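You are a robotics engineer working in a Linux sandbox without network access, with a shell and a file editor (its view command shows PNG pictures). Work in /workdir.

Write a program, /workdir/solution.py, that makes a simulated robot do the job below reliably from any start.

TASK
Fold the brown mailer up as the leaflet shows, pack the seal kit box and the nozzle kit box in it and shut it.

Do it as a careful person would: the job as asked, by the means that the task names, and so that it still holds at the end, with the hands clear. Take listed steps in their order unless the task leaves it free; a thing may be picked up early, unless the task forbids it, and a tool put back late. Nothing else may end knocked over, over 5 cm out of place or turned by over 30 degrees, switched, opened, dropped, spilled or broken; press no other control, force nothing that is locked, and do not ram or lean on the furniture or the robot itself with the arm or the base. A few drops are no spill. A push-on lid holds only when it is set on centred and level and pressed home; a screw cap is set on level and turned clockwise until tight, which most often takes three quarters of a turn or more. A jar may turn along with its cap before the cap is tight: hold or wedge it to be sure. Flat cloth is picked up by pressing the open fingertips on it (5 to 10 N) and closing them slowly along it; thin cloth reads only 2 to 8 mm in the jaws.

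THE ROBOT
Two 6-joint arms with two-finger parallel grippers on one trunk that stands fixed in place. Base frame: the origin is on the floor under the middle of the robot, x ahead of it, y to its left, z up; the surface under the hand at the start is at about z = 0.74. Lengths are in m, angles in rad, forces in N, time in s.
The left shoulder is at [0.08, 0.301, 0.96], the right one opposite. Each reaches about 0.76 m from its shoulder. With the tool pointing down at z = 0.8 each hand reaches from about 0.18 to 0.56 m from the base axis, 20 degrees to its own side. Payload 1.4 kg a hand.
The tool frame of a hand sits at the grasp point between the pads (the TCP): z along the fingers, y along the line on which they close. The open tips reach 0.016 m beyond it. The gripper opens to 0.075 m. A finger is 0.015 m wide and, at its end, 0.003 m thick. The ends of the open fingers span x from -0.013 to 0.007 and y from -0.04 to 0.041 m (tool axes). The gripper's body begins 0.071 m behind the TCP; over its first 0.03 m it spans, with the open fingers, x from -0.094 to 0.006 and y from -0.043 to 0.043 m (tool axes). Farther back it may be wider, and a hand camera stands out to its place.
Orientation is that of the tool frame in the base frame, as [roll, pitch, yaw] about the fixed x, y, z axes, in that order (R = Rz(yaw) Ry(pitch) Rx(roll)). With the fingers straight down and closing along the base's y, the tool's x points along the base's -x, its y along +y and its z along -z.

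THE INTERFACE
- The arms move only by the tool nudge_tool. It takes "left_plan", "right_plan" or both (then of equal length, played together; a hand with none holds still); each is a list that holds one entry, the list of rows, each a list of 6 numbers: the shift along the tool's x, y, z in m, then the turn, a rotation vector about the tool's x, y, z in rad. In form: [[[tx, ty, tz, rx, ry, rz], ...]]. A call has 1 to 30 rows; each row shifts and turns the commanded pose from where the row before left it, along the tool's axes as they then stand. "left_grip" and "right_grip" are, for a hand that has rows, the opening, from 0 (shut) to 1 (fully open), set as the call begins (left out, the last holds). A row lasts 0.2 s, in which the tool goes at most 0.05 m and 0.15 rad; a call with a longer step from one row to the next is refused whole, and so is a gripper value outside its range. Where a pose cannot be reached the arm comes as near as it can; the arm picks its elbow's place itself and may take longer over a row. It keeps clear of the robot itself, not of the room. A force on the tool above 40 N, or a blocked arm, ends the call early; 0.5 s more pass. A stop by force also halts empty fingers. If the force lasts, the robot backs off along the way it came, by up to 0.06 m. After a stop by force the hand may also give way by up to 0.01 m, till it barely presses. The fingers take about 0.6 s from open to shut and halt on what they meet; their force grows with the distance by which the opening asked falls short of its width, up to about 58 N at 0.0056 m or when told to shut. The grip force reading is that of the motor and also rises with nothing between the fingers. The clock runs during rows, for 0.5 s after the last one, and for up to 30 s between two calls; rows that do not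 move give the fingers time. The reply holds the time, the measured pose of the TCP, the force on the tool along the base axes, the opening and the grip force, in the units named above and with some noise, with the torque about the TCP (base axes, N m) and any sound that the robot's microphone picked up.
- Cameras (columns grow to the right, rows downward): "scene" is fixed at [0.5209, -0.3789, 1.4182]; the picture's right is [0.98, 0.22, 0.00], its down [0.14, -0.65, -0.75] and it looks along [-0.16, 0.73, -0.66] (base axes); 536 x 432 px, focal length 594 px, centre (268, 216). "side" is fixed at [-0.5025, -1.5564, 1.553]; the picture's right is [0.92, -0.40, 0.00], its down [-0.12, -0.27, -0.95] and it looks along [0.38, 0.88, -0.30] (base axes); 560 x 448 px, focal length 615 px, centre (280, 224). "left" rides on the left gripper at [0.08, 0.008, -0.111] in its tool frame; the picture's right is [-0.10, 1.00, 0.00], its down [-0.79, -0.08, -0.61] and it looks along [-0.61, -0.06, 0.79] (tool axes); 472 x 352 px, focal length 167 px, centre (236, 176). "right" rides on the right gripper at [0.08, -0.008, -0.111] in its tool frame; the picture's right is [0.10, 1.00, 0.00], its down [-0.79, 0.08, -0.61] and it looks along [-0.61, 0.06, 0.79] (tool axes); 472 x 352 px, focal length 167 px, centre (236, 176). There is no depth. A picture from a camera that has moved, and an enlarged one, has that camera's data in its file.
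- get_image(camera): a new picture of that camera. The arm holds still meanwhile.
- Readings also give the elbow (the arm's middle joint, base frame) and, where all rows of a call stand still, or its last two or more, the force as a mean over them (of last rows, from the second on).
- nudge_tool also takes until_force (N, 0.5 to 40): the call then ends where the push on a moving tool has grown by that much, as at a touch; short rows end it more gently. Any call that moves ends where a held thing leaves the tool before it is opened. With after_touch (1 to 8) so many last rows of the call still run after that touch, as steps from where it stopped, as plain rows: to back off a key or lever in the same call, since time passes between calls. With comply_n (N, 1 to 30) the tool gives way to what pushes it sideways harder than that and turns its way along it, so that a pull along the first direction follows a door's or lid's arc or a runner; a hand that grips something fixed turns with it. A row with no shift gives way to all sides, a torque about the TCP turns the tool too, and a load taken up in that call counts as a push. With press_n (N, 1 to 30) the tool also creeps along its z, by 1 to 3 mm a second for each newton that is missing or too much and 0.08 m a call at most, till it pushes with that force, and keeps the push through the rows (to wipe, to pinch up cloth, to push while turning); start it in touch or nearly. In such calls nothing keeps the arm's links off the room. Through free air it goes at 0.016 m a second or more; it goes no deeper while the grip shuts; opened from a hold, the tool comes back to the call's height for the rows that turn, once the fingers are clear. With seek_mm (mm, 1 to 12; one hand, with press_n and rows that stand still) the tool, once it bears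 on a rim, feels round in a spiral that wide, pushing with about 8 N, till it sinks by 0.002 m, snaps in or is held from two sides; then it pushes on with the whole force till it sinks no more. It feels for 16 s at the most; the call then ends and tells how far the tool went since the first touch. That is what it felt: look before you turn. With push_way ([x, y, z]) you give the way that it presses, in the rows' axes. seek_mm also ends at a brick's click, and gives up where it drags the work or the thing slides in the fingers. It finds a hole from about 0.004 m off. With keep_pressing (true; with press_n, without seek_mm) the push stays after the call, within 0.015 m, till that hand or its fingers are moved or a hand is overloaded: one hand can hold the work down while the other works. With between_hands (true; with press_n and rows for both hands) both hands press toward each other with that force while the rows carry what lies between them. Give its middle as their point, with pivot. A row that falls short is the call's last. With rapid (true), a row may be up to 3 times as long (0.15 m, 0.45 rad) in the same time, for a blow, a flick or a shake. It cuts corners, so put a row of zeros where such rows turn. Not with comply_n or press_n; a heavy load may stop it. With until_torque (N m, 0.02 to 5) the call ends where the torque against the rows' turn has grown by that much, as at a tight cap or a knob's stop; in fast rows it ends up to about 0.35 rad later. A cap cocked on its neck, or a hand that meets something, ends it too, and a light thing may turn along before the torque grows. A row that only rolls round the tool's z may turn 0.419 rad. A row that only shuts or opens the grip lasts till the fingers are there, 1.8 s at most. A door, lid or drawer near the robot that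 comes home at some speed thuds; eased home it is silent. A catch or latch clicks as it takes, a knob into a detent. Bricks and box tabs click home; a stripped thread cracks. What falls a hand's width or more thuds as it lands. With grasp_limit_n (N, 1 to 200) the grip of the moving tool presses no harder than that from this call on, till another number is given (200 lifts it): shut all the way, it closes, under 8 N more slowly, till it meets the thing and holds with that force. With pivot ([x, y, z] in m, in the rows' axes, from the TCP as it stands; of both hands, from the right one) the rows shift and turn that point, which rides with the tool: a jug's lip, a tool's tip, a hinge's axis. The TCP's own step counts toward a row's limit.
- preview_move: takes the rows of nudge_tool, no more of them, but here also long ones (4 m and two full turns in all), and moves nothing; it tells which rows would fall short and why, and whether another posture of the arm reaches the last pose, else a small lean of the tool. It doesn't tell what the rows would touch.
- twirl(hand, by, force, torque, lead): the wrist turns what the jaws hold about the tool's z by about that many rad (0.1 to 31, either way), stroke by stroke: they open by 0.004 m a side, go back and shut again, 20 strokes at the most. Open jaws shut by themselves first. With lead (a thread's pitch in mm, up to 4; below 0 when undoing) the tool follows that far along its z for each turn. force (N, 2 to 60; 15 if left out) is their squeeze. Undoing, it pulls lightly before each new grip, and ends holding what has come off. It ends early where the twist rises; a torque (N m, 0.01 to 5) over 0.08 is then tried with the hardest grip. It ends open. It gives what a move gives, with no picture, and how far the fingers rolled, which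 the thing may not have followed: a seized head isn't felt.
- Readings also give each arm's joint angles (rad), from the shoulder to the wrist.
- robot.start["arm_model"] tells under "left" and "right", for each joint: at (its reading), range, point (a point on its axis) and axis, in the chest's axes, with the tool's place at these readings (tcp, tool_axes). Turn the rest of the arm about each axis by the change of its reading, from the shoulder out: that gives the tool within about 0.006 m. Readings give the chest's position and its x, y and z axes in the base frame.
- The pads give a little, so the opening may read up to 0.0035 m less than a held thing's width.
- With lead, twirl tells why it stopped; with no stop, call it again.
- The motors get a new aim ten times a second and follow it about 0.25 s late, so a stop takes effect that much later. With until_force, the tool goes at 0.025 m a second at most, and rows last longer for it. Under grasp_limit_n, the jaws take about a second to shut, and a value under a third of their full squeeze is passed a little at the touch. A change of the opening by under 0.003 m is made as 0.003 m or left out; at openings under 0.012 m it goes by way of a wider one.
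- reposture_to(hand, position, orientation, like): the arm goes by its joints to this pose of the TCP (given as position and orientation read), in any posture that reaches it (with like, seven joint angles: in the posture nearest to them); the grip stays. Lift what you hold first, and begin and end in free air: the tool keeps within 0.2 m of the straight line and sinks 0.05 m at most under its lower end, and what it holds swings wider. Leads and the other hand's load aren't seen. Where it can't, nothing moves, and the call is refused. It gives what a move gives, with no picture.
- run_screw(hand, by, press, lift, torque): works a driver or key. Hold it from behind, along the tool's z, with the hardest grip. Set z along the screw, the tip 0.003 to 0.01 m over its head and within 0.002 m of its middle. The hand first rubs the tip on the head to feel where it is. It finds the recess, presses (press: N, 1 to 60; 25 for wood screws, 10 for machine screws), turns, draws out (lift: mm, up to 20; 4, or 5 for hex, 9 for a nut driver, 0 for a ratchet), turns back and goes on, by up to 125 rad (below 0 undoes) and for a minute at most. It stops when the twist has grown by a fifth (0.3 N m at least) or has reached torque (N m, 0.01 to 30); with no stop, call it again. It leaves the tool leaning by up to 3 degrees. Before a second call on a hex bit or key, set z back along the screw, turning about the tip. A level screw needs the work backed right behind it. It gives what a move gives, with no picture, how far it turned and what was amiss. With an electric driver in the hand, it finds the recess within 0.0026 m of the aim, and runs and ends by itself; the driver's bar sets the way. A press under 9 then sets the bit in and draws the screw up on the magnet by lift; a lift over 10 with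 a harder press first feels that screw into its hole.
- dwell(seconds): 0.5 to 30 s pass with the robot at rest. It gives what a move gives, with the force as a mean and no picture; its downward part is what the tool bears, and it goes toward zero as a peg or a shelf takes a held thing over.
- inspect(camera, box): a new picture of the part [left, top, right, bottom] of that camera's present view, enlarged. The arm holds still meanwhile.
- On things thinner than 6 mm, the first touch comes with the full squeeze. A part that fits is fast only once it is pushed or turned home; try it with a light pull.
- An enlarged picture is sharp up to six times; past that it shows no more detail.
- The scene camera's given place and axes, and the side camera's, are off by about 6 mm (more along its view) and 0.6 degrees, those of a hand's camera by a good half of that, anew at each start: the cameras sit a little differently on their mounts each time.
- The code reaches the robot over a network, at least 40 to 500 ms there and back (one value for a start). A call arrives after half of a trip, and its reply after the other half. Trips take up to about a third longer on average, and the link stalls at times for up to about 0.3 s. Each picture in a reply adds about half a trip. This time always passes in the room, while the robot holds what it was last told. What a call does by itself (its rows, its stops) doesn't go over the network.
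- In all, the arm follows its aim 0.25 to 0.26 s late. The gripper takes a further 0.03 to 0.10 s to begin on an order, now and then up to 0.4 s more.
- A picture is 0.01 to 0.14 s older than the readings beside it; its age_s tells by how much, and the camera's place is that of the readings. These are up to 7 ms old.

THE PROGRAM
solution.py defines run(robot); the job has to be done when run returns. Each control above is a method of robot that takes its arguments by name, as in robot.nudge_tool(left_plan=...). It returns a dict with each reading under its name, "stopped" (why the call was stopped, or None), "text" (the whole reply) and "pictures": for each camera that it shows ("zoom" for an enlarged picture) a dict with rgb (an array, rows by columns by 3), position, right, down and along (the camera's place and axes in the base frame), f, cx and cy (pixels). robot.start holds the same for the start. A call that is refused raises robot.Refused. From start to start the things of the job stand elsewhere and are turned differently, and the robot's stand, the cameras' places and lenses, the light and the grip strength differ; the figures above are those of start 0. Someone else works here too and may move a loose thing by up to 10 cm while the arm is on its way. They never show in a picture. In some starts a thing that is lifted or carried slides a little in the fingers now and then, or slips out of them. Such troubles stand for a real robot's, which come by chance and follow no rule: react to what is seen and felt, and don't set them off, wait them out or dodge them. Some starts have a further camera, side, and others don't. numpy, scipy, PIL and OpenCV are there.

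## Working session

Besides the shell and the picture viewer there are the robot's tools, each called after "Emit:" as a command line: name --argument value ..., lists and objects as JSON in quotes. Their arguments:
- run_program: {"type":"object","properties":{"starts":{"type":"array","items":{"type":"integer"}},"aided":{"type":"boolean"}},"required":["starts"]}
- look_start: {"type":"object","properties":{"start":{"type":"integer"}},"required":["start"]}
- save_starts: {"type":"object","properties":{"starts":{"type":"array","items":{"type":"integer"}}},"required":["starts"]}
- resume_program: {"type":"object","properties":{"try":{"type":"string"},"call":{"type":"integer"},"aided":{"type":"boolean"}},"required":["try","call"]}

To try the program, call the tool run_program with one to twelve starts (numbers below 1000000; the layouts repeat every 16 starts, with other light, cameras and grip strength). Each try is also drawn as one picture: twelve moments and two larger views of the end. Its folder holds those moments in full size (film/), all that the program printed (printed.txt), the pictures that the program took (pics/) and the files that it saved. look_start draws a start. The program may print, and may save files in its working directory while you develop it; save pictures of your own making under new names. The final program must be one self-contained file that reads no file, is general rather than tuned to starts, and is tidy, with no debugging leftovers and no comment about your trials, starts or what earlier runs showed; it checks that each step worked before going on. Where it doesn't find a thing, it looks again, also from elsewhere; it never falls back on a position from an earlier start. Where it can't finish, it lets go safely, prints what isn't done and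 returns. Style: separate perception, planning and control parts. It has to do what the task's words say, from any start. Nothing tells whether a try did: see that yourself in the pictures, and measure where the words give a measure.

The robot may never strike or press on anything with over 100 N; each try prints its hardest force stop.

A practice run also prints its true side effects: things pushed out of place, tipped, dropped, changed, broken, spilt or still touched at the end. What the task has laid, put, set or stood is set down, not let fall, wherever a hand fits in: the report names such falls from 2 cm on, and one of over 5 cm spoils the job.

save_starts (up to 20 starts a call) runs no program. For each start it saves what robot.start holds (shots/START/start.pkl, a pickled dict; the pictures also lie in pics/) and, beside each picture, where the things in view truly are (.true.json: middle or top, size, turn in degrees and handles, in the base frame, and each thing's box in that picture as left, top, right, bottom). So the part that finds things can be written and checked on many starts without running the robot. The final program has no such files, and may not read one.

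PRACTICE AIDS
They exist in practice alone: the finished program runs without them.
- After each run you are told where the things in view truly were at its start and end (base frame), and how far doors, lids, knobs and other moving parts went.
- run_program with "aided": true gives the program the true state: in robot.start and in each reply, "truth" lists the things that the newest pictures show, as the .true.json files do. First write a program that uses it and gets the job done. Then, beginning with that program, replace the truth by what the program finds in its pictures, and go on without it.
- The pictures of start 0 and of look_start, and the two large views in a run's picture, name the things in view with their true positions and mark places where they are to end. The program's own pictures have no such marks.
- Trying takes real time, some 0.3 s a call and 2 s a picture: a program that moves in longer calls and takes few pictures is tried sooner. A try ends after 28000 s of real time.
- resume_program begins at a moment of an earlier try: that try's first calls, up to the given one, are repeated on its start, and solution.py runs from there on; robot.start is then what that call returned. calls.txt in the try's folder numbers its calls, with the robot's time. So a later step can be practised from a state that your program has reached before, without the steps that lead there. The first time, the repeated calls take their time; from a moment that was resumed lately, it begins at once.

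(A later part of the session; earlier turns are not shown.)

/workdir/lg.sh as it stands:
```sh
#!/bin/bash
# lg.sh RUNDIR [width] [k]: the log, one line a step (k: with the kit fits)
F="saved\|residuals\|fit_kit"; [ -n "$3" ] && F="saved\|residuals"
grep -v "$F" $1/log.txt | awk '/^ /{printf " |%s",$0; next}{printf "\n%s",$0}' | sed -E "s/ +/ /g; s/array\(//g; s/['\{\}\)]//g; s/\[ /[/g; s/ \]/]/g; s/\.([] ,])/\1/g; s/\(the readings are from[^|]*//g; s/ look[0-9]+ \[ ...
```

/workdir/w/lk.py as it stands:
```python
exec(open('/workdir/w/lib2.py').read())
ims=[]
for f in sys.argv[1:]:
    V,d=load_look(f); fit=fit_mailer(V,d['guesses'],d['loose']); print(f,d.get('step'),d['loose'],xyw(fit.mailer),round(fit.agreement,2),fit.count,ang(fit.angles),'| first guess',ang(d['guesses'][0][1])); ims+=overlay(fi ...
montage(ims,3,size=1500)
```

```bash
cd /workdir && ./lg.sh runs/091_start73 200 | head -70; cat dev/harness.py | head -120
```

```text
blank [382.5 -92.5 -99] 0.92 [scene, left, right]
survey took 111.53 sim 142.1
moved [0.4 -0 -0.1]
frame [8.3 4.3 0.9]
seal kit box error [0.5 0.7] 0.06
nozzle kit box error [-0 1.6] -0.44 | places 26 26 tried 1 rough 1.74 best 1.74 raising the front flap
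MOVE [397.7 -83.9 -98] [397.7 -83.9 -98]
STEP raising the front flap right 1.7 spot=40.0 flip=-1.0 pitch=25.0 lean=45.0 | [76] rest 0 w0 65.2 w 61.6 R err[3.9 -4.6 -3.4] w61.6 | [81] rest 14 w0 69.8 w 57.6 R err[1.2 -4 -2.7] w57.6 | [86] res
MOVE [396 -84.2 -97.9] [340 -20 -120]
STEP moving the mailer left 0.1 x=-28.0 flip=-1.0 pitch=0.0 | [111] part L err[5.3 1 0.3] w2.5 | [112] part L err[3.9 3.2 -0.2] w2.5 | @121 ag=0.99/947 dM=[-2.2 2.9 -0] 
STEP raising the tuck flap right 0.3 spot=35.0 flip=1.0 pitch=10.0 lean=51.0 | [131] rest 0 w0 69.5 w 41.0 R err[-0.2 -6.8 -8.8] w41.0 
TROUBLE the tuck flap did not come up | [134] trouble R err[0 -2.4 0.8] w74.9 dM=[1 -2.6 -0.2] tuck=12 | @141 ag=0.99/946 dM=[0.6 -2.3 -0.2] tuck=13 
STEP raising the tuck flap right 0.8 spot=-35.0 flip=1.0 pitch=25.0 lean=51.0 | [152] rest 13 w0 68.8 w 52.2 R err[4.2 1.5 -2.7] w52.2 | [157] rest 35 w0 57.6 w 47.2 R err[1.4 2.6 1.3] w47.2 | [163] r
STEP raising the back wall right 1.0 x=0.0 flip=1.0 pitch=-15.0 lean=0.0 | [187] farthest L err[-3.5 -0.6 -4.1] w0.0 R err[0.6 0.1 4.9] w2.2 | @200 ag=0.95/960 dM=[0.5 0.2 -0.1] back=81 lid=5 tuck=-1 
STEP creasing the front wall left 0.7 spot=[-60 -104] follow=0.0 | [216] held L err[-0.7 4.6 0.8] w0.0 R err[4 1.6 -2.3] w0.0 dM=[-0.3 0.3 -0.4] front=147 lfe=-24 lbe=-1 rfe=-24 ro=-0 rt=1 | @226 ag=0
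STEP creasing the back wall right 1.3 spot=[60 104] follow=0.2 | [241] held L err[-3.5 -2.4 -4.4] w0.0 R err[1.4 1.3 -2.3] w0.0 dM=[-0.1 -1.3 0] back=146 lbe=-23 rbe=-23 | @251 ag=0.96/900 dM=[0.1 -0.
MOVE [324.2 -13.7 -120.1] [380 -80 -90]
STEP moving the mailer right 0.1 x=-28.0 flip=1.0 pitch=0.0 | [263] part R err[-0.2 -6.1 3.2] w2.9 | [264] part R err[-3.7 -1.6 2.7] w2.9 | @273 ag=0.94/879 dM=[-2.2 1.5 0.3] back=84 lbe=-10 
STEP folding the left back ear left 1.5 spot=[-122 63] follow=0.2 | [286] held L err[0.3 7.4 8.5] w0.0 R err[0.9 -3.2 -2] w0.0 | @296 ag=0.74/661 dM=[-0.4 0.1 0] back=71 lid=13 tuck=5 lbe=90 lw=-5 rw=
STEP folding the right back ear right 1.7 spot=[122 70] follow=0.2 | [311] held L err[-6.3 -2.3 -3.9] w0.0 R err[-1.3 5.8 3.4] w0.0 | @321 ag=0.92/843 dM=[0.5 -0.8 -0.5] rbe=95 
STEP folding the right front ear right 0.8 spot=[122 -63] follow=0.0 | [334] held L err[-8.7 -1.3 -4.1] w0.0 R err[1.1 -16.9 -0.5] w0.0 | @344 ag=0.95/939 dM=[-9.3 20.8 14.4] rfe=4 
STEP folding the right front ear right 0.8 spot=[122 -63] follow=0.0 | [357] held L err[-6.5 -1.5 -3.8] w0.0 R err[-0.7 -10.1 -2.7] w0.0 | @367 ag=0.95/837 dM=[0.3 0.1 0.1] front=80 rfe=97 
STEP folding the left front ear left 0.7 spot=[-122 -63] follow=0.0 | [379] held L err[0.2 -5.3 2.8] w0.0 R err[0.2 -2.8 -1.8] w0.0 | @390 ag=0.96/832 dM=[0.1 0.1 0] front=78 lfe=90 
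STEP raising the left side wall left 0.3 x=-28.0 flip=-1.0 pitch=-15.0 | [401] part L err[0.1 0.9 0.9] w2.9 | [402] part L err[-1.2 0.6 2.6] w2.9 | @411 ag=0.98/927 dM=[0.9 1.6 -0.1] front=88 lo=24 
STEP raising the right side wall right 0.1 x=-28.0 flip=1.0 pitch=0.0 | [422] part R err[1 -0.3 0.4] w2.9 | [423] part R err[0.2 -0.4 2.1] w2.9 | @431 ag=0.97/925 dM=[-0.5 2.7 0.1] ro=22 
STEP standing the back wall upright left 0.2 x=-119.0 flip=-1.0 pitch=-45.0 | [440] upright L err[0.5 -0.9 3.6] w2.2 | @448 ag=0.96/881 dM=[0.6 2.5 0.6] back=88 
STEP rolling in the left side wall left 7.0 y=-12.0 flip=-1.0 pitch=-25.0 steep=1.0 | [470] 55 lead [-0.3 -10.4] L err[7.2 1.9 12.3] w74.9 R err[1.2 -0.2 0.2] w2.9 | [474] 120 lead [-7.4 -10.6] L err[
STEP locking the left side wall left 0.1 at=[-2.6 -2.3 0] | [522] pressed L err[1.6 -2.9 -4.9] w0.0 | @530 ag=0.95/815 dM=[-0.4 0.2 -0.1] | places 4600 718 tried 9 rough 5.2 best 6.37 rolling in the r
MOVE [410.1 -67.3 -75.2] [420 -40 -80]
STEP moving the mailer right 0.1 x=-28.0 flip=1.0 pitch=0.0 | [540] part R err[3.2 -1 4.4] w2.9 | [541] part R err[3.1 1 4.2] w2.9 | @549 ag=0.95/763 dM=[-2.1 5.8 -0.1] front=91 | places 4600 701 trie
MOVE [425.4 -36.9 -80.1] [420 -40 -80] | places 4600 701 tried 6 rough 6.52 best 7.58 rolling in the right side wall
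MOVE [425.4 -36.9 -80.1] [420 -40 -80] | places 4600 701 tried 6 rough 6.52 best 7.58 rolling in the right side wall
MOVE [425.4 -36.9 -80.1] [420 -40 -80] | places 4600 701 tried 6 rough 6.52 best 7.58 rolling in the right side wall
MOVE [425.4 -36.9 -80.1] [420 -40 -80] | places 4600 701 tried 6 rough 6.52 best 7.58 rolling in the right side wall
MOVE [425.4 -36.9 -80.1] [420 -40 -80] | places 4600 701 tried 6 rough 6.52 best 7.58 rolling in the right side wall
MOVE [425.4 -36.9 -80.1] [420 -40 -80] | places 4600 701 tried 6 rough 6.52 best 7.58 rolling in the right side wall
MOVE [425.4 -36.9 -80.1] [420 -40 -80] | places 4600 701 tried 6 rough 6.52 best 7.58 rolling in the right side wall
MOVE [425.4 -36.9 -80.1] [420 -40 -80]
ABORT rolling in the right side wall did not work
took 1326.71

# ---------------- development harness ----------------
import pickle,base64,zlib,time,traceback
np.set_printoptions(precision=1,suppress=True,linewidth=200,legacy='1.25')
LOG=open('log.txt','w')
def log(*a): print(*[round(float(x),2) if isinstance(x,(float,np.floating)) else x for x in a],file=LOG,flush=True)
TNAME={'front wall':'front','back wall':'back','lid':'lid','tuck flap':'tuck'}
for _s in SIDES: TNAME.update({f'{_s} front ear':f'{_s} front ear',f'{_s} back ear':f'{_s} back ear',f'{_s} outer wall':f'{_s} outer',f'{_s} wall top':f'{_s} top',f'{_s} inner wall':f'{_s} inner',f'{_s} lid wing':f'{_s} wing'})
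def short(n): return ''.join(w[0] for w in n.split()) if ' ' in n else n
def xyw(M): return np.r_[place_of(M)[:2],yaw_of(M)]
class Dev:
    T=np.eye(4); n=0; k=0; things={}; tilt=0; cams={}; truth=[]; aided=False; watch=(); step=None; passed=0; looks=0; angles={}; dry=False; t0=time.time(); use_truth=True; stop=99
_call=Arms.call
def call(self,name,**kw):
    r=_call(self,name,**kw); Dev.n+=1
    if r['pictures'] if 'pictures' in r else False: Dev.truth=Dev.truth+r.get('truth',[])
    extra=[l for l in r['text'].split('\n') if not l.startswith(('time','left_','right_','chest','stops so','head pan')) and 'joints allow' not in l]
    if extra and name in('nudge_tool','dwell'): log('   !',Dev.n,' | '.join(extra)[:200])
    return r
Arms.call=call
def absorb(truth,scene):
    pts={};M=None
    for t in truth:
        n=t['name']
        if n=='brown mailer': M=t
        elif n[13:] in TNAME: p=TNAME[n[13:]]; scene.angles[p]=t['now']; pts[p]=np.array(t['pivot'])*1000
        elif 'mailer' not in n and 'centre' in t: Dev.things[n if 'kit' in n else n+str(np.round(t['centre'][:2],2))]=t
    Dev.seen=set(pts)
    if M is None: return
    def known(p): return p=='floor' or p in pts and known(PANELS[p].parent)
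    pts=[(p,v) for p,v in pts.items() if known(p) and 'ear' not in p and 'wing' not in p]
    P=panel_poses(scene.angles); Dev.tilt=M['tilt']
    A=np.array([[0,0,0]]+[apply(P[p],PANELS[p].pivot) for p,_ in pts]); B=np.array([np.array(M['centre'])*1000]+[b for _,b in pts])
    x=least_squares(lambda x:np.r_[(apply(on_table(*x),A)-B)[:,:2].ravel(),wrap(x[2]-M['yaw'])],[*B[0,:2],M['yaw']],loss='soft_l1').x
    scene.mailer=Dev.T@on_table(*x)
def true_kit(n):
    t=Dev.things[n]; return Dev.T@on_table(*np.array(t['centre'][:2])*1000,t['yaw'])
def true_scene(scene):
    s=Scene(scene.mailer,dict(scene.angles),None); absorb(Dev.truth,s); return s
def changes(s,since):
    D=inverse(since.mailer)@s.mailer
    return f'dM={xyw(D)} '+(f'tilt={Dev.tilt} ' if Dev.tilt>1 else '')+' '.join(f'{short(k)}={v:.0f}' for k,v in s.angles.items() if abs(v-Dev.angles.get(k,0))>1.9)
_view=Eyes.view
def view(self,name,points=None,spread=None):
    v=_view(self,name,points,spread); v.name=name; return v
Eyes.view=view
_init=View.__init__
def vinit(self,picture,*a): _init(self,picture,*a); self.picture={k:picture[k] for k in('rgb','f','cx','cy')}
View.__init__=vinit
def dump(views,**kw):
    pickle.dump(dict(views=[({**v.picture,'rgb':cv2.imencode('.png',v.picture['rgb'])[1]},v.camera,v.spread,v.name) for v in views],**kw),open(f'look{Dev.looks:02d}.pkl','wb')); Dev.looks+=1
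def report(self,views,guesses,loose,fit):
    sc=self.scene; s=Scene(fit.mailer,fit.angles,None); out=''
    if Dev.aided:
        t=true_scene(s); e=xyw(inverse(t.mailer)@s.mailer); out=f'ERR {e} '+' '.join(f'{short(k)}{v-t.angles[k]:+.0f}' for k,v in s.angles.items() if abs(v-t.angles[k])>3.5); Dev.truth=[]
    dump(views,guesses=guesses,loose=loose,step=Dev.step); Dev.tilt=0
    log(f'   look{Dev.looks-1} [{Dev.n}] t={time.time()-Dev.t0:.0f} ag={fit.agreement:.2f}/{fit.count}',changes(s,sc),out); Dev.angles=dict(s.angles)
_views=Job.views
def views(self,points=None): Dev.truth=[]; return _views(self,points)
Job.views=views
def snap(self,lab,cams=('scene',),c=None,half=None):
    Dev.truth=[]; P=card_points(self.scene.angles); c=(P.min(0)+P.max(0))/2 if c is None else c; half=half or np.ptp(P,axis=0).max()*.6
    for cam in cams:
        if cam in HANDS: r=self.arms.call('get_image',camera=cam); im=r['pictures'][cam]['rgb']
        else:
            T,f,W,H=Dev.cams[cam]; d=apply(inverse(T)@self.scene.mailer,vec(*c)); u=vec(W,H)/2+f*d[:2]/d[2]; hw=f*half/d[2]
            r=self.arms.call('inspect',camera=cam,box=[int(max(0,u[0]-hw)),int(max(0,u[1]-hw*.8)),int(min(W,u[0]+hw)),int(min(H,u[1]+hw*.8))]); im=r['pictures']['zoom']['rgb']
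        im=cv2.resize(im,(480,384),interpolation=cv2.INTER_AREA); cv2.putText(im,f'{Dev.n} {lab}',(4,18),0,.6,(255,255,0),2)
        cv2.imwrite(f's{Dev.k:03d}.png',im[...,::-1]); Dev.k+=1
def note(self,lab):
    if Dev.dry: return
    a=self.arms; Mi=inverse(self.scene.mailer); out=''
    if lab=='trouble' or any(w in Dev.step for w in Dev.watch):
        snap(self,lab,('side',) if 'side' in Dev.cams and Dev.side else ('scene',)); out=changes(true_scene(self.scene),self.scene) if Dev.aided else ''
    log(f'   [{Dev.n}]',lab,*[f"{h[0].upper()} err{Mi[:3,:3]@place_of(a.tool(h)-a.last[h].tool)} w{a.opening(h):.1f}" for h in HANDS if all(max(apart(a.last[h].tool,v[1]))>3 for v in self.lookouts.values())],out)
Dev.side=True
Hands.note=note
_attempt=Job.attempt
def attempt(self,step,choice): Dev.step=step.name; return _attempt(self,step,choice)
Job.attempt=attempt
class Stop(Exception): pass
def passed(self,step):
    Dev.passed+=1; save(self,f'{Dev.passed:02d}')
    if Dev.passed>=Dev.stop: raise Stop()
Job.passed=passed
def save(self,name):
    a=self.arms; sc=self.scene
    pickle.dump(dict(dev={k:getattr(Dev,k) for k in('n','things','cams','T','passed','angles','aided','looks')},aim=a.aim,last={h:w.__dict__ for h,w in a.last.items()},models={h:m.__dict__ for h,m in a.models.items()},grips=a.grips,
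        mailer=sc.mailer,angles=sc.angles,w={h:a.opening(h) for h in HANDS},ground=(sc.bare.heights.astype('f4'),sc.bare.table),
        kits=[(k.place,k in sc.kits) for k in self.kits],cam=self.eyes.scene_camera,lookouts=self.hands.lookouts,
        lenses={n:{**{k:p[k] for k in('f','cx','cy')},'rgb':p['rgb'].shape[:2]} for n,p in self.eyes.lenses.items()}),open(name+'.st','wb'))
    log('   saved',name,'call',Dev.n)
def restore(robot,d):
    a=Arms.__new__(Arms); a.robot,a.reading,a.clicks,a.grips,a.effort=robot,robot.start,0,d['grips'],1.
    for k,v in d['dev'].items(): setattr(Dev,k,v)
    a.aim=d['aim']; a.rests=dict.fromkeys(HANDS,0); a.last={h:Way(**w) for h,w in d['last'].items()}; a.models={}
    for h,m in d['models'].items(): a.models[h]=ArmModel(h,None); a.models[h].__dict__.update(m)
    j=Job.__new__(Job); j.arms=a; j.eyes=Eyes.__new__(Eyes); j.eyes.arms,j.eyes.scene_camera=a,d['cam']
    j.eyes.lenses={n:{**p,'rgb':np.zeros(p['rgb'],bool)} for n,p in d['lenses'].items()}
    j.kits=kit_boxes(); j.to_do=[0]*40
    for k,(p,_) in zip(j.kits,d['kits']): k.place=p
    j.scene=Scene(d['mailer'],d['angles'],Ground(*d['ground']),[k for k,(_,out) in zip(j.kits,d['kits']) if out])
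    j.hands=Hands(a,j.eyes,j.scene); j.hands.lookouts=d['lookouts']
    if 'left_position' not in a.reading: a.wait(.5)
    return j
def setup(robot):
    if STATE: return restore(robot,pickle.loads(zlib.decompress(base64.b64decode(STATE))))
    j=Job(robot); t=time.time(); Dev.aided='truth' in robot.start
    Dev.cams={k:(picture_pose(p),p['f'],p['rgb'].shape[1],p['rgb'].shape[0]) for k,p in robot.start['pictures'].items() if k not in HANDS}
    j.survey(); log('survey took',time.time()-t,'sim',j.arms.reading['time'])
    if Dev.aided:
        s=Scene(None,{},None); absorb(robot.start['truth'],s); first=s.mailer; absorb(Dev.truth[-60:],s); log('moved',xyw(s.mailer)-xyw(first))
        Dev.T=j.scene.mailer@inverse(s.mailer); log('frame',xyw(j.scene.mailer)-xyw(s.mailer))
        for k in j.kits:
            if k.name in Dev.things: e=xyw(inverse(true_kit(k.name))@k.place); log(k.name,'error',e[:2],wrap(e[2],180))
    save(j,'00')
    return j
def whole(j):
    skip=Dev.passed
    for stage in stages(j.kits):
        if skip<len(stage): j.work(stage[skip:])
```

```bash
cd /workdir && for d in runs/087_start* runs/091_start*; do ./lg.sh $d 260 | grep "STEP folding.*front ear" | sed "s/^STEP folding the/$(basename $d | sed s/_start/_/)/; s/follow=/f/; s/w0.0//g; s/| @[0-9]* ag=[^ ]*//; s/| \[[0-9]*\] held//" | cut -c1-170; done
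```

```text
087_48 right front ear right 0.8 spot=[122 -63] f0.0  L err[-5.7 -5.3 -1.4]  R err[44.2 -11.5 7]   dM=[-11.5 15.4 11] rfe=1 
087_48 right front ear right 0.7 spot=[122 -63] f0.0  L err[-0.4 -3.7 -1.3]  R err[-3.8 -7.9 2]   dM=[0.1 -0.4 -0] front=80 rfe=93 
087_48 left front ear left 1.4 spot=[-122 -63] f0.0  L err[0.9 -10.3 1.2]  R err[4 -2.3 -3.8]   dM=[-0.1 0.4 0] lfe=96 
087_49 right front ear right 0.8 spot=[122 -63] f0.0  L err[-4.2 -4.9 -3.5]  R err[0.2 -8.2 -2.1]   dM=[-0.2 0.1 -0] front=81 rfe=94 
087_49 left front ear left 0.5 spot=[-122 -63] f0.0  L err[2 -7.5 -1.8]  R err[3.3 -2.9 -2.9]   dM=[0.3 0.1 -0] lfe=95 
087_50 right front ear right 1.1 spot=[122 -63] f0.0  L err[-7.7 -6.3 -1.4]  R err[1.8 -9.6 0]   dM=[-0.4 -0 0.3] front=81 rfe=93 
087_50 left front ear left 0.7 spot=[-122 -63] f0.0  L err[-1.2 -9.2 0.2]  R err[7.8 -4.4 -4.7]   dM=[-0.1 0.1 0] lfe=95 
087_51 right front ear right 0.6 spot=[122 -63] f0.0  L err[-2.3 -2.5 -3.4]  R err[-1.9 -4.4 4.6]   dM=[-0.1 -0.4 0] front=80 rfe=90 
087_51 left front ear left 0.8 spot=[-122 -63] f0.0  L err[-0.3 -9 -3.4]  R err[4.6 -5.1 -3.7]   dM=[0.3 0 0] lfe=94 
087_52 right front ear right 0.7 spot=[122 -70] f0.0  L err[-2.1 1.8 -2.5]  R err[28.5 -25.2 -3.9]   dM=[-2.9 14.2 8.1] back=65 rfe=16 
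087_52 right front ear right 0.7 spot=[122 -70] f0.0  L err[1.4 -0.8 -2.5]  R err[-0.8 -5.5 3]   dM=[-0.1 -0.6 0] front=76 rfe=89 
087_52 left front ear left 1.3 spot=[-122 -63] f0.2  L err[5.2 -7.6 -1]  R err[5.4 -1.7 -4.2]   dM=[-0.3 0.4 -0] lfe=98 
087_54 right front ear right 0.8 spot=[122 -63] f0.0  L err[-5.7 -1.1 -5.1]  R err[6 -12.7 -4.8]   dM=[0.5 -0.2 -0.1] front=77 rfe=97 
087_54 left front ear left 0.8 spot=[-122 -63] f0.0  L err[2.9 -6 1.9]  R err[7.8 -11.4 -4.6]   dM=[0.3 0.4 -0.2] lfe=93 
087_55 right front ear right 0.6 spot=[122 -63] f0.0  L err[-2 -0.9 -3.1]  R err[2.1 -8.3 -0.6]   dM=[-0.4 -0.2 -0] front=78 rfe=93 
087_55 left front ear left 0.6 spot=[-122 -63] f0.0  L err[1.7 -3.9 1.7]  R err[4.9 -1.6 -2.7]   dM=[0.2 0 0] lfe=90 
087_58 right front ear right 0.6 spot=[122 -63] f0.0  L err[-1 0.4 -2.8]  R err[-1.6 -5.5 -0.4]   dM=[0.1 -0 0] front=80 rfe=93 
087_58 left front ear left 0.5 spot=[-122 -63] f0.2  L err[0.7 -4.2 0.1]  R err[4.3 -2.8 -4.7]   dM=[-0.1 -0 -0] lfe=94 
087_60 right front ear right 0.7 spot=[122 -63] f0.0  L err[-2.4 -2 -2.2]  R err[-2.6 -7.6 0.3]   dM=[-0.4 0.2 0.3] front=80 rfe=95 
087_60 left front ear left 0.8 spot=[-122 -63] f0.0  L err[-1.5 -9.2 -3]  R err[5.8 -5.8 -6.5]   dM=[-0.2 0.2 0] lfe=96 
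087_61 right front ear right 0.6 spot=[122 -70] f0.0  L err[-2.3 -2.6 -4.1]  R err[2.4 -6.5 -0.8]   dM=[-0.2 -0 -0] front=78 rfe=88 
087_61 left front ear left 0.7 spot=[-122 -63] f0.0  L err[2.5 -8.5 -2.8]  R err[5.3 -0.7 -3.3]   dM=[0 -0 -0] front=81 lfe=98 
087_62 right front ear right 0.5 spot=[122 -63] f0.0  L err[1.6 -2.4 -3.6]  R err[-0.8 -6.6 -0.7]   dM=[0 -0.3 -0] front=78 rfe=91 
087_62 left front ear left 0.8 spot=[-122 -63] f0.0  L err[1.3 -10.4 -3.2]  R err[6.5 -4.5 -6.8]   dM=[-0 0.2 0] lfe=98 
087_63 right front ear right 0.6 spot=[122 -63] f0.0  L err[-1.2 -5 -3.7]  R err[-0.5 -4.1 -3.5]   dM=[0.1 -0.2 0] front=82 rfe=90 
087_63 left front ear left 0.5 spot=[-122 -63] f0.0  L err[-1.9 -10.4 -8.2]  R err[2.7 1.4 -5.1]   dM=[0.1 -0.1 -0.1] lfe=100 
091_64 right front ear right 0.7 spot=[122 -63] f0.0  L err[0.1 -2.3 -2.7]  R err[-2.7 -7.9 2.4]   dM=[-0.2 -0.4 -0] front=81 rfe=92 
091_64 left front ear left 0.9 spot=[-122 -63] f0.0  L err[1.7 -7.7 -0.8]  R err[5.6 -3.7 -4]   dM=[0.1 0.2 0.1] front=74 lfe=95 
091_65 right front ear right 0.7 spot=[122 -63] f0.0  L err[-5.2 -5.9 -3]  R err[-1.3 -8.1 0.3]   dM=[0.1 0.1 -0] front=79 rfe=95 
091_65 left front ear left 0.7 spot=[-122 -63] f0.2  L err[0.6 -6.2 2.6]  R err[2.5 -1.6 -3]   dM=[0 0.1 -0.1] lfe=92 
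091_66 right front ear right 0.8 spot=[122 -63] f0.0  L err[-2.2 -4.4 -2.9]  R err[-1.4 -7.9 0.2]   dM=[-0.3 -0.2 0.2] front=80 rfe=92 
091_66 left front ear left 0.7 spot=[-122 -63] f0.0  L err[3.3 -8.3 -0]  R err[5.4 -2.7 -3.5]   dM=[-0.1 0.2 -0] front=78 lfe=98 
091_67 right front ear right 0.6 spot=[122 -63] f0.0  L err[-2.9 -1.3 -3.5]  R err[-0.8 -7 1.6]   dM=[0.1 -0.1 0] front=80 rfe=93 
091_67 left front ear left 0.5 spot=[-122 -63] f0.0  L err[1.6 -8.5 -3.3]  R err[2.9 -2.3 -3.6]   dM=[0.1 0 -0] lfe=95 
091_68 right front ear right 0.9 spot=[122 -70] f0.0  L err[-4.6 -1.7 -1.5]  R err[-6.3 -13.9 4.7]   dM=[-11.4 17.5 13.1] back=69 rfe=117 
091_68 left front ear left 1.0 spot=[-122 -63] f0.0  L err[1.2 -9.3 -0.2]  R err[6.7 -4.2 -5.4]   dM=[0.2 -0.1 -0] front=78 lfe=94 
091_70 right front ear right 0.7 spot=[122 -63] f0.0  L err[-5.5 -4.3 -3.6]  R err[-0.9 -8.3 -0.5]   dM=[0.3 -0.2 -0] front=77 tuck=-17 rfe=94 
091_70 left front ear left 0.5 spot=[-122 -63] f0.0  L err[2.3 -6.6 1.6]  R err[2 -3.5 -3.2]   dM=[0.2 -0 -0] lfe=94 
091_72 right front ear right 0.6 spot=[122 -63] f0.0  L err[-0.3 -2.2 -2.4]  R err[-1.5 -7 2.1]   dM=[0 -0.2 0] front=79 rfe=93 
091_72 left front ear left 0.5 spot=[-122 -63] f0.0  L err[0 -8.1 -2.3]  R err[2.5 -3.2 -3.6]   dM=[-0.2 -0.3 -0] front=76 lfe=95 
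091_73 right front ear right 0.8 spot=[122 -63] f0.0  L err[-8.7 -1.3 -4.1]  R err[1.1 -16.9 -0.5]   dM=[-9.3 20.8 14.4] rfe=4 
091_73 right front ear right 0.8 spot=[122 -63] f0.0  L err[-6.5 -1.5 -3.8]  R err[-0.7 -10.1 -2.7]   dM=[0.3 0.1 0.1] front=80 rfe=97 
091_73 left front ear left 0.7 spot=[-122 -63] f0.0  L err[0.2 -5.3 2.8]  R err[0.2 -2.8 -1.8]   dM=[0.1 0.1 0] front=78 lfe=90 
091_75 right front ear right 0.6 spot=[122 -63] f0.0  L err[-4 -3.8 -4.8]  R err[0.6 -9.2 -2.5]   dM=[-0.1 -0.3 -0] front=79 rfe=94 
091_75 left front ear left 0.5 spot=[-122 -63] f0.0  L err[3.4 -8.4 1.2]  R err[1.4 -2.9 -3.2]   dM=[-0 -0.1 0] lfe=97 
091_77 left back ear left 1.9 spot=[-122 63] f0.2  L err[-1.4 2.5 3.7]  R err[0.5 -3.8 -3.5]   dM=[-0 -1.2 0.6] back=75 lbe=90 | places 1381 56 tried 7 rough 10.97 best 1
091_77 right front ear right 1.0 spot=[122 -70] f0.0  L err[-9.5 -0.5 -3.1]  R err[25.6 -8.4 -9.8]   dM=[-11.2 13.7 10.2] rfe=15 
091_77 right front ear right 0.7 spot=[122 -63] f0.0  L err[-3.7 -4.8 -3.8]  R err[-1 -8.9 -4.3]   dM=[-0.1 -0 -0] front=82 rfe=95 
091_77 left front ear left 0.7 spot=[-122 -63] f0.0  L err[1.7 -7.1 -3.7]  R err[3.5 -5.9 -4]   dM=[0.2 0.1 0] lfe=95 
091_79 right front ear right 0.5 spot=[122 -63] f0.0  L err[-6.3 -4.3 -3.4]  R err[0.4 -7.8 -1.3]   dM=[-0.1 0.1 0] front=76 rfe=93 
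091_79 left front ear left 0.6 spot=[-122 -63] f0.0  L err[2.7 -6.3 2.3]  R err[0.7 -4.2 -4.3]   dM=[0.5 -0.2 0] lfe=93 
```

```bash
cd /workdir && cat p/c_mailer.py && cat p/h_control.py
```

```text
# ======================================================================================
# Geometry: the mailer
# Its frame lies on the table under the middle of the floor panel: x to the right, y toward the lid.
# ======================================================================================

BOARD = 3.0
HALF_DEPTH, WALL_HEIGHT = 51.5, 63.1
EAR_X, OUTER_X, TOP_X, INNER_X, INNER_END = 85.0, 88.0, 151.3, 158.0, 218.4
LID_Y, WING_X, TUCK_Y, TUCK_END = 114.6, 76.5, 214.0, 271.0
SIDES = {"left": -1, "right": 1}
SHUT = {"lid": 92, "tuck": 88, "left wing": 91, "right wing": 91}


@dataclass
class Panel:
    """One stiff panel: its outline on the flat blank and the crease that joins it to its parent."""
    outline: np.ndarray
    parent: str = None
    hinge: tuple = (0, 0)
    outward: tuple = (0, 1)

    def __post_init__(self):
        self.outline = np.array(self.outline, float)
        if cv2.contourArea(self.outline.astype(np.float32), True) < 0:
            self.outline = self.outline[::-1]
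        self.out, self.pivot = vec(*self.outward, 0), vec(*self.hinge, BOARD / 2)
        self.axis = np.cross(self.out, Z)
        lattice = np.stack(grid(*[np.arange(-120, 120, 6)] * 2), 1) @ turn(Z, 17)[:2, :2] + self.outline.mean(0)
        inside = [p for p in lattice if cv2.pointPolygonTest(self.outline.astype(np.float32), p, True) > 2]
        flat = np.vstack([along_edges(self.outline, 4), np.reshape(inside, (-1, 2))])
        self.points = np.c_[flat, np.full(len(flat), BOARD / 2)]

    def covers(self, points):
        """Whether these points of the flat blank lie within the panel's hull."""
        sides = ConvexHull(self.outline).equations
        return (points @ sides[:, :2].T + sides[:, 2] < 0).all(-1)

    def fold(self, angle):
        return pose(self.pivot) @ turn(self.axis, angle) @ pose(-self.pivot)


def symmetric(half):
    return half + [(-x, y) for x, y in reversed(half)]


def make_panels():
    notch = [(11, -LID_Y), (9.5, -109.1), (5.5, -105.1), (.1, -103.6)]
    panels = {
        "floor": Panel(symmetric([(OUTER_X, -HALF_DEPTH), (OUTER_X, HALF_DEPTH)])),
        "front": Panel(symmetric([(85.3, -HALF_DEPTH), (85.3, -LID_Y)] + notch), "floor", (0, -HALF_DEPTH), (0, -1)),
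        "back": Panel(symmetric([(85.3, HALF_DEPTH), (85.3, LID_Y), (77.5, LID_Y)]), "floor", (0, HALF_DEPTH)),
        "lid": Panel(symmetric([(77.5, LID_Y), (77.5, 117.6), (77.5, 208), (77.5, 214.5), (72.3, 214.5)]), "back", (0, LID_Y)),
        "tuck": Panel(symmetric([(72.3, 214.5), (72.3, 250), (70.6, 257.5), (66, 264.5), (58.8, 269.3),
                                 (51.5, TUCK_END)]), "lid", (0, TUCK_Y))}
    ear = vec((85.3, 54.7), (131.8, 54.7), (131.8, 96.5), (107, 111), (85.3, 112.3))
    wing = vec((77.5, 117.6), (84, 118.1), (92.5, 120.7), (103.7, 127.7), (113, 136), (121.8, 146.5),
               (130.6, 159.5), (130.6, 188.5), (77.5, 208))
    outer = vec((OUTER_X, -53), (TOP_X, -53), (TOP_X, -48.6), (TOP_X, 48.6), (TOP_X, 53), (OUTER_X, 53))
    top = vec((TOP_X, -48.6), (INNER_X, -48.3), (INNER_X, 48.3), (TOP_X, 48.6))
    inner = vec((INNER_X, -48.3), (INNER_END, -45.6), (INNER_END, -10.5), (221.2, -8), (221.2, 8),
                (INNER_END, 10.5), (INNER_END, 45.6), (INNER_X, 48.3))
    for side, s in SIDES.items():
        for name, outline, parent, hinge_x in [
                ("front ear", ear * (1, -1), "front", EAR_X), ("back ear", ear, "back", EAR_X),
                ("wing", wing, "lid", WING_X), ("outer", outer, "floor", OUTER_X),
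                ("top", top, side + " outer", TOP_X), ("inner", inner, side + " top", INNER_X)]:
            panels[f"{side} {name}"] = Panel(outline * (s, 1), parent, (s * hinge_x, 0), (s, 0))
    return panels


PANELS = make_panels()


def panel_poses(angles):
    """Where each panel of the flat blank has gone at these crease angles, in the mailer's frame.

    An entry "place" among the angles moves the whole mailer.
    """
    poses = {"floor": angles.get("place", np.eye(4))}
    for name, panel in PANELS.items():
        if panel.parent:
            angle = angles.get(name, 0)
            poses[name] = poses[panel.parent] @ panel.fold(angle) if angle else poses[panel.parent]
    return poses


def card_points(angles, names=PANELS):
    poses = panel_poses(angles)
    return np.vstack([np.zeros((0, 3))] + [apply(poses[name], PANELS[name].points) for name in names])


# ======================================================================================
# Control
# ======================================================================================

TO_TCP = pose(-TCP_TO_TIP * Z)


def row_between(a, b):
    """The step from one pose of a hand to another, in the robot's terms."""
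    change = inverse(a @ TO_TCP) @ b @ TO_TCP
    return [*(place_of(change) / 1000).tolist(), *to_rotvec(change).tolist()]


def short_of(a, b, distance, angle):
    """The pose on the way from a to b that is short of b by so much."""
    shift, swing = np.minimum(np.divide((distance, angle), np.maximum(apart(a, b), 1e-3)), 1)
    return pose(place_of(blend(b, a, shift)), blend(b, a, swing))


class Barred(Trouble):
    """The robot will not let an arm go where it was sent."""


@dataclass
class Way:
    """A true pose for a hand in the base frame, with the force that its point `at` is to exert there and a moment (N mm)."""
    tool: np.ndarray
    force: np.ndarray = field(default_factory=lambda: np.zeros(3))
    at: np.ndarray = field(default_factory=lambda: np.zeros(3))
    moment: np.ndarray = field(default_factory=lambda: np.zeros(3))

    def toward(self, other, t):
        return Way(blend(self.tool, other.tool, t), self.force + t * (other.force - self.force),
                   self.at + t * (other.at - self.at), self.moment + t * (other.moment - self.moment))


class Arms:
    """Moves the hands along true poses and keeps the newest readings."""
    MOST_FORCE = 22

    def __init__(self, robot):
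        self.robot, self.reading, self.clicks = robot, robot.start, 0
        self.effort = 1.0       # the share of the most force that is used; it is eased whenever the robot stops an arm
        self.models = {hand: ArmModel(hand, inverse(self.read(hand)) @ picture_pose(robot.start["pictures"][hand]))
                       for hand in HANDS}
        self.aim, self.rests = {hand: self.read(hand) for hand in HANDS}, dict.fromkeys(HANDS, 1)
        self.last = {hand: Way(self.tool(hand)) for hand in HANDS}
        self.grips = {hand: self.opening(hand) for hand in HANDS}

    def call(self, name, **arguments):
        try:
            reply = getattr(self.robot, name)(**arguments)
        except self.robot.Refused as reason:
            raise Trouble(f"{name} was refused: {reason}") from None
        self.clicks += sum("click" in line for line in reply["text"].splitlines() if line.startswith("heard"))
        if "left_position" in reply:
            self.reading = reply
        return reply

    def read(self, hand):
        axes = Rotation.from_euler("xyz", self.reading[hand + "_orientation"]).as_matrix()
        return pose(np.multiply(self.reading[hand + "_position"], 1000), axes) @ inverse(TO_TCP)

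    def joints(self, hand):
        return solve(hand, self.read(hand))

    def tool(self, hand):
        return self.models[hand].tool(self.joints(hand))

    def calibrate(self, hand, sightings):
        """Fits an arm's model to these sightings, and works out anew where its hand was last sent."""
        self.models[hand].fit(sightings)
        self.last[hand] = Way(self.models[hand].tool(solve(hand, self.aim[hand])))

    def opening(self, hand):
        return self.reading[hand + "_gripper_width"] * 1000

    def points(self, hand):
        return arm_points(*(arm_parts(hand, solve(hand, tool), self.opening(hand)) for tool in (self.tool(hand), self.aim[hand])))

    def wait(self, seconds):
        self.call("dwell", seconds=seconds)

    def move(self, ways, step=8, swing=7, rest=0, openings=None, **options):
        """Leads each hand through its list of ways, by `step` mm and `swing` degrees a row at the most."""
        rows = {hand: [] for hand in ways}
        for number in range(max(map(len, ways.values()))):
            goals = {hand: path[min(number, len(path) - 1)] for hand, path in ways.items()}
            count = 1 + int(max(max(*np.divide(apart(self.last[hand].tool, goal.tool), (step, swing)),
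                                    np.linalg.norm(goal.force - self.last[hand].force) / 5) for hand, goal in goals.items()))
            for hand, goal in goals.items():
                rows[hand] += [self.last[hand].toward(goal, (k + 1) / count) for k in range(count)]
                self.last[hand] = goal
        rows = {hand: path + path[-1:] * rest for hand, path in rows.items()}
        grips = {hand + "_grip": float(np.clip(width / FULL_OPENING, 0, 1)) for hand, width in (openings or {}).items()}
        self.grips.update(openings or {})
        self.play(rows, grips, options)

    def play(self, rows, grips, options):
        """Sends the rows, and follows what the robot makes of them. A push may fall short of its force, but no move of its pose."""
        done, total, slips = 0, max(map(len, rows.values())), 0
        while done < total:
            aims = {hand: list(itertools.accumulate(path[done:done + 30], partial(self.next_aim, hand), initial=self.aim[hand]))
                    for hand, path in rows.items()}
            plans = {hand + "_plan": [[row_between(a, b) for a, b in zip(path, path[1:])]] for hand, path in aims.items()}
            reply = self.call("nudge_tool", **plans, **grips, **options)
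            barred = re.findall(r"(left|right) hand out of reach.*?row (\d+).*?short by ([\d.]+) m and ([\d.]+) rad", reply["text"])
            count, grips = min([30, total - done] + [int(row) for _, row, _, _ in barred]), {}
            self.aim.update({hand: path[count] for hand, path in aims.items()})
            if reply["stopped"]:
                self.aim, self.rests = {hand: self.read(hand) for hand in HANDS}, dict.fromkeys(HANDS, 0)
                slipped = "left the tool" in reply["stopped"] and re.search(r"row (\d+)", reply["stopped"])
                if not slipped or slips == 3:
                    self.give_up(Trouble(f"a move ended early: {reply['stopped']}"))
                done, total, slips = done + int(slipped[1]) - 1, total + 2, slips + 1
                rows = {hand: (rows.get(hand, []) + [self.last[hand]] * total)[:total] for hand in HANDS}
                continue
            done += count
            for hand, _, metres, rad in barred:
                self.aim[hand], self.rests[hand] = short_of(*aims[hand][count - 1:count + 1], 1000 * float(metres), np.degrees(float(rad))), 1
                if rows[hand][done - 1].force.any():
                    self.ease()
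                elif float(metres) > .008 or float(rad) > .08:
                    self.give_up(Barred("an arm could not follow its way"))

    def ease(self):
        self.effort = max(.86 * self.effort, .6)

    def give_up(self, trouble):
        self.ease()
        self.last = {hand: Way(self.tool(hand)) for hand in HANDS}
        raise trouble

    def settle(self, hand):
        """In free air a hand rests about where it is told to. That puts right the note of its aim, which every stop upsets."""
        self.rests[hand] = 1 if carry_length(self.aim[hand], self.read(hand)) > 9 else self.rests[hand] + 1
        if self.rests[hand] == 1 and carry_length(self.aim[hand], self.read(hand)) > 5: log('   settled', hand, *apart(self.aim[hand], self.read(hand)))  #D
        self.aim[hand] = blend(self.aim[hand], self.read(hand), max(1 / self.rests[hand], .12))

    def next_aim(self, hand, aim, way):
        """The pose to be commanded after this one, a row's step toward a way."""
        force = way.force / max(np.linalg.norm(way.force) / self.MOST_FORCE / self.effort, 1)
        goal = forward(hand, command_for(hand, self.models[hand].command(way.tool), force, way.at, way.moment, self.effort))
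        shift, swing = np.reshape(row_between(aim, goal), (2, 3))
        shift, swing = shift * 49 / max(np.linalg.norm(shift), .049), swing * .149 / max(np.linalg.norm(swing), .149)
        return aim @ TO_TCP @ pose(shift, from_rotvec(swing)) @ inverse(TO_TCP)

    def grip(self, hand, opening, force=200, rest=3):
        self.move({hand: [self.last[hand]]}, rest=rest, openings={hand: opening}, grasp_limit_n=force)

    def travel(self, hand, goal, opening, scene, load=None):
        """Takes a hand through free air to a pose. Where the robot bars the way, it tries a wider one."""
        for wary in (0, 12):
            with suppress(Barred):
                return self.follow_route(hand, goal, opening, scene, load, wary)
        return self.follow_route(hand, goal, opening, scene, load, 25)

    def follow_route(self, hand, goal, opening, scene, load, wary):
        """The hand's opening changes on the way, unless it carries a load."""
        def router(width):
            return Router(hand, width, scene, self.points(OTHER[hand]), load, wary)

        def withdraw(width):
            corners = router(width).way_out(solve(hand, self.last[hand].tool))
            if len(corners) > 1:
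                self.move({hand: [Way(forward(hand, q)) for q in corners[1:]]}, step=12)

        q = solve(hand, self.last[hand].tool)
        if joint_margin(q) < .06:
            self.move({hand: [Way(forward(hand, np.clip(q, JOINT_LOW + (.07, .07, .6, .07, .07, .07), JOINT_HIGH - .07)))]})
        withdraw(self.opening(hand))
        self.settle(hand)
        if not load and abs(opening - self.opening(hand)) > 3:
            withdraw(max(opening, self.opening(hand)))
            self.grip(hand, opening, rest=2)
        through, arrive = router(opening).route(solve(hand, self.last[hand].tool), solve(hand, goal))
        self.move({hand: thin_out(list(through), 25, 7)}, step=25)
        self.settle(hand)
        if len(arrive) > 1:
            self.move({hand: [Way(tool) for tool in arrive[1:]]}, step=10)


def thin_out(tools, step, swing):
    """Ways through just as many of the poses as keep them within a row of each other."""
    kept = [tools[0]]
    for before, tool in zip(tools, tools[1:]):
        if max(np.divide(apart(kept[-1], tool), (step, swing))) >= 1 and kept[-1] is not before:
            kept.append(before)
    return [Way(tool) for tool in kept + [tools[-1]]]


def picture_pose(picture):
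    u, _, v = np.linalg.svd(np.c_[picture["right"], picture["down"], picture["along"]])
    return pose(np.multiply(picture["position"], 1000), u @ v)


class Eyes:
    """Takes pictures, and knows where the cameras truly are."""

    def __init__(self, arms):
        self.arms, self.lenses = arms, arms.robot.start["pictures"]
        self.scene_camera = picture_pose(self.lenses["scene"])

    def camera(self, name):
        return self.arms.models[name].camera(self.arms.joints(name)) if name in HANDS else self.scene_camera

    def facing(self, points):
        """The cameras that have most of these points in their picture."""
        local = apply(inverse(self.scene_camera), points)
        lens = self.lenses["scene"]
        shares = {"scene": (np.abs(local[:, :2] / local[:, 2:]) * lens["f"] < (lens["cx"], lens["cy"])).all(1).mean()}
        shares.update({hand: in_sight(self.camera(hand), points, self.arms.opening(hand)) for hand in HANDS})
        return [name for name, share in shares.items() if share > .5]

    def view(self, name, points=None, spread=None):
        """A camera's picture, enlarged round these points if they fill little of it."""
        lens, box = self.lenses[name], None
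        if points is not None:
            size, local = vec(*lens["rgb"].shape[1::-1]), apply(inverse(self.camera(name)), points)
            pixels = np.clip((lens["cx"], lens["cy"]) + lens["f"] * local[:, :2] / np.maximum(local[:, 2:], 1), 0, size)
            half = size * max((np.ptp(pixels, axis=0) / size).max() / 2 + 30 * lens["f"] / np.abs(local[:, 2]).mean() / size[1], .09)
            if half[0] < .42 * size[0]:
                middle = np.clip((pixels.min(0) + pixels.max(0)) / 2, half, size - half)
                box = np.rint(np.r_[middle - half, middle + half]).astype(int).tolist()
        if box:
            picture = self.arms.call("inspect", camera=name, box=box)["pictures"]["zoom"]
        else:
            picture = self.arms.call("get_image", camera=name)["pictures"][name]
        return View(picture, self.camera(name), spread or ((1, .2) if name in HANDS else (.3, .02)))
```

```bash
cd /workdir && grep -n "look[23][0-9]\|STEP\|\[42" runs/091_start68/log.txt | tail -22 | cut -c1-220; python3 w/lk.py runs/091_start68/look30.pkl runs/091_start68/look32.pkl; grep -v "^ *$" runs/091_start68/printed.txt | tail
```

```text
53:STEP raising the back wall left 2.5 x=30.0 flip=-1.0 pitch=0.0 lean=12.0
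59:STEP creasing the front wall left 1.9 spot=[  60. -104.] follow=0.0
65:STEP creasing the back wall left 1.3 spot=[ 60. 104.] follow=0.2
73:STEP moving the mailer left 0.2 x=50.0 flip=-1.0 pitch=0.0
79:STEP folding the left back ear left 1.5 spot=[-122.   70.] follow=0.2
81:   look21 [321] t=796 ag=0.98/845 dM=[-0.8 -1.9  0.9] back=74 lbe=89 ri=-1 ERR [ 0.2 -0.5  0.1] 
85:STEP folding the right back ear right 2.7 spot=[122.  70.] follow=0.4
87:   look23 [344] t=846 ag=0.97/820 dM=[ 0.1 -0.1 -0. ] back=66 rbe=88 ERR [ 0.3 -0.6  0.1] 
91:STEP folding the right front ear right 0.9 spot=[122. -70.] follow=0.0
93:   look25 [367] t=895 ag=0.97/780 dM=[-11.4  17.5  13.1] back=69 rfe=117 ERR [-1.1 -0.4  0.2] 
99:STEP folding the left front ear left 1.0 spot=[-122.  -63.] follow=0.0
101:   look28 [393] t=952 ag=0.96/899 dM=[ 0.2 -0.1 -0. ] front=78 lfe=94 ERR [ 0.1 -0.5  0.2] 
105:STEP raising the left side wall left 0.1 x=-28.0 flip=1.0 pitch=0.0
108:   look30 [413] t=984 ag=0.96/820 dM=[ 0.8  3.3 -0.5] front=87 lo=24 ERR [-0.3 -0.3 -0.1] 
112:STEP raising the right side wall left 0.8 x=-28.0 flip=-1.0 pitch=-30.0
113:   [423] part L err[0.5 0.8 2.3] w2.5 
114:   [424] part L err[ 9.9  2.2 22.4] w2.5 
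115:   look32 [433] t=1016 ag=0.67/538 dM=[34.7  6.   1.8] back=74 lid=3 lw=-2 lo=20 rbe=89 rw=-2 ro=6 ERR [-2.8  1.5  1.5] 
116:   look33 [436] t=1020 ag=0.66/535 dM=[ 0.2 -0.  -0. ]  ERR [-2.6  1.5  1.4] 
117:   look34 [441] t=1032 ag=0.69/557 dM=[ 0.4  0.2 -0.1] back=72 lid=4 tuck=4 lfe=93 lw=4 rfe=-2 rbe=83 rw=1 ri=6 ERR [-2.1  1.6  1.3] ri+6
118:   look35 [446] t=1050 ag=0.68/582 dM=[ 1.1 -0.  -0.1] back=70 tuck=7 lfe=90 lbe=85 lw=8 rbe=85 rw=3 ro=9 ERR [-0.2  1.7  0.8] lw+8 lo-6
119:   look36 [451] t=1068 ag=0.69/569 dM=[-0.2  0.1  0.1] tuck=5 lw=5 ro=5 ri=13 ERR [-1.3  1.7  1.3] lw+5 ri+12
runs/091_start68/look30.pkl raising the left side wall ['front', 'left outer'] [382.53 208.91 -86.6 ] 0.96 820 front=87 back=70 lid=6 lfe=94 lbe=89 lo=24 rfe=118 rbe=87 | first guess front=87 back=69 lid=6 lfe=94 lbe=89 lo=15 rfe=118 rbe=87
runs/091_start68/look32.pkl raising the right side wall ['right outer'] [390.54 174.63 -84.77] 0.67 538 front=87 back=74 lid=3 tuck=3 lfe=96 lbe=89 lo=20 rfe=118 rbe=89 ro=6 | first guess front=87 back=70 lid=6 lfe=94 lbe=89 lo=24 rfe=118 rbe=87 ro=15
raising the front flap: the front flap did not come up
raising the tuck flap: the tuck flap did not come up
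```

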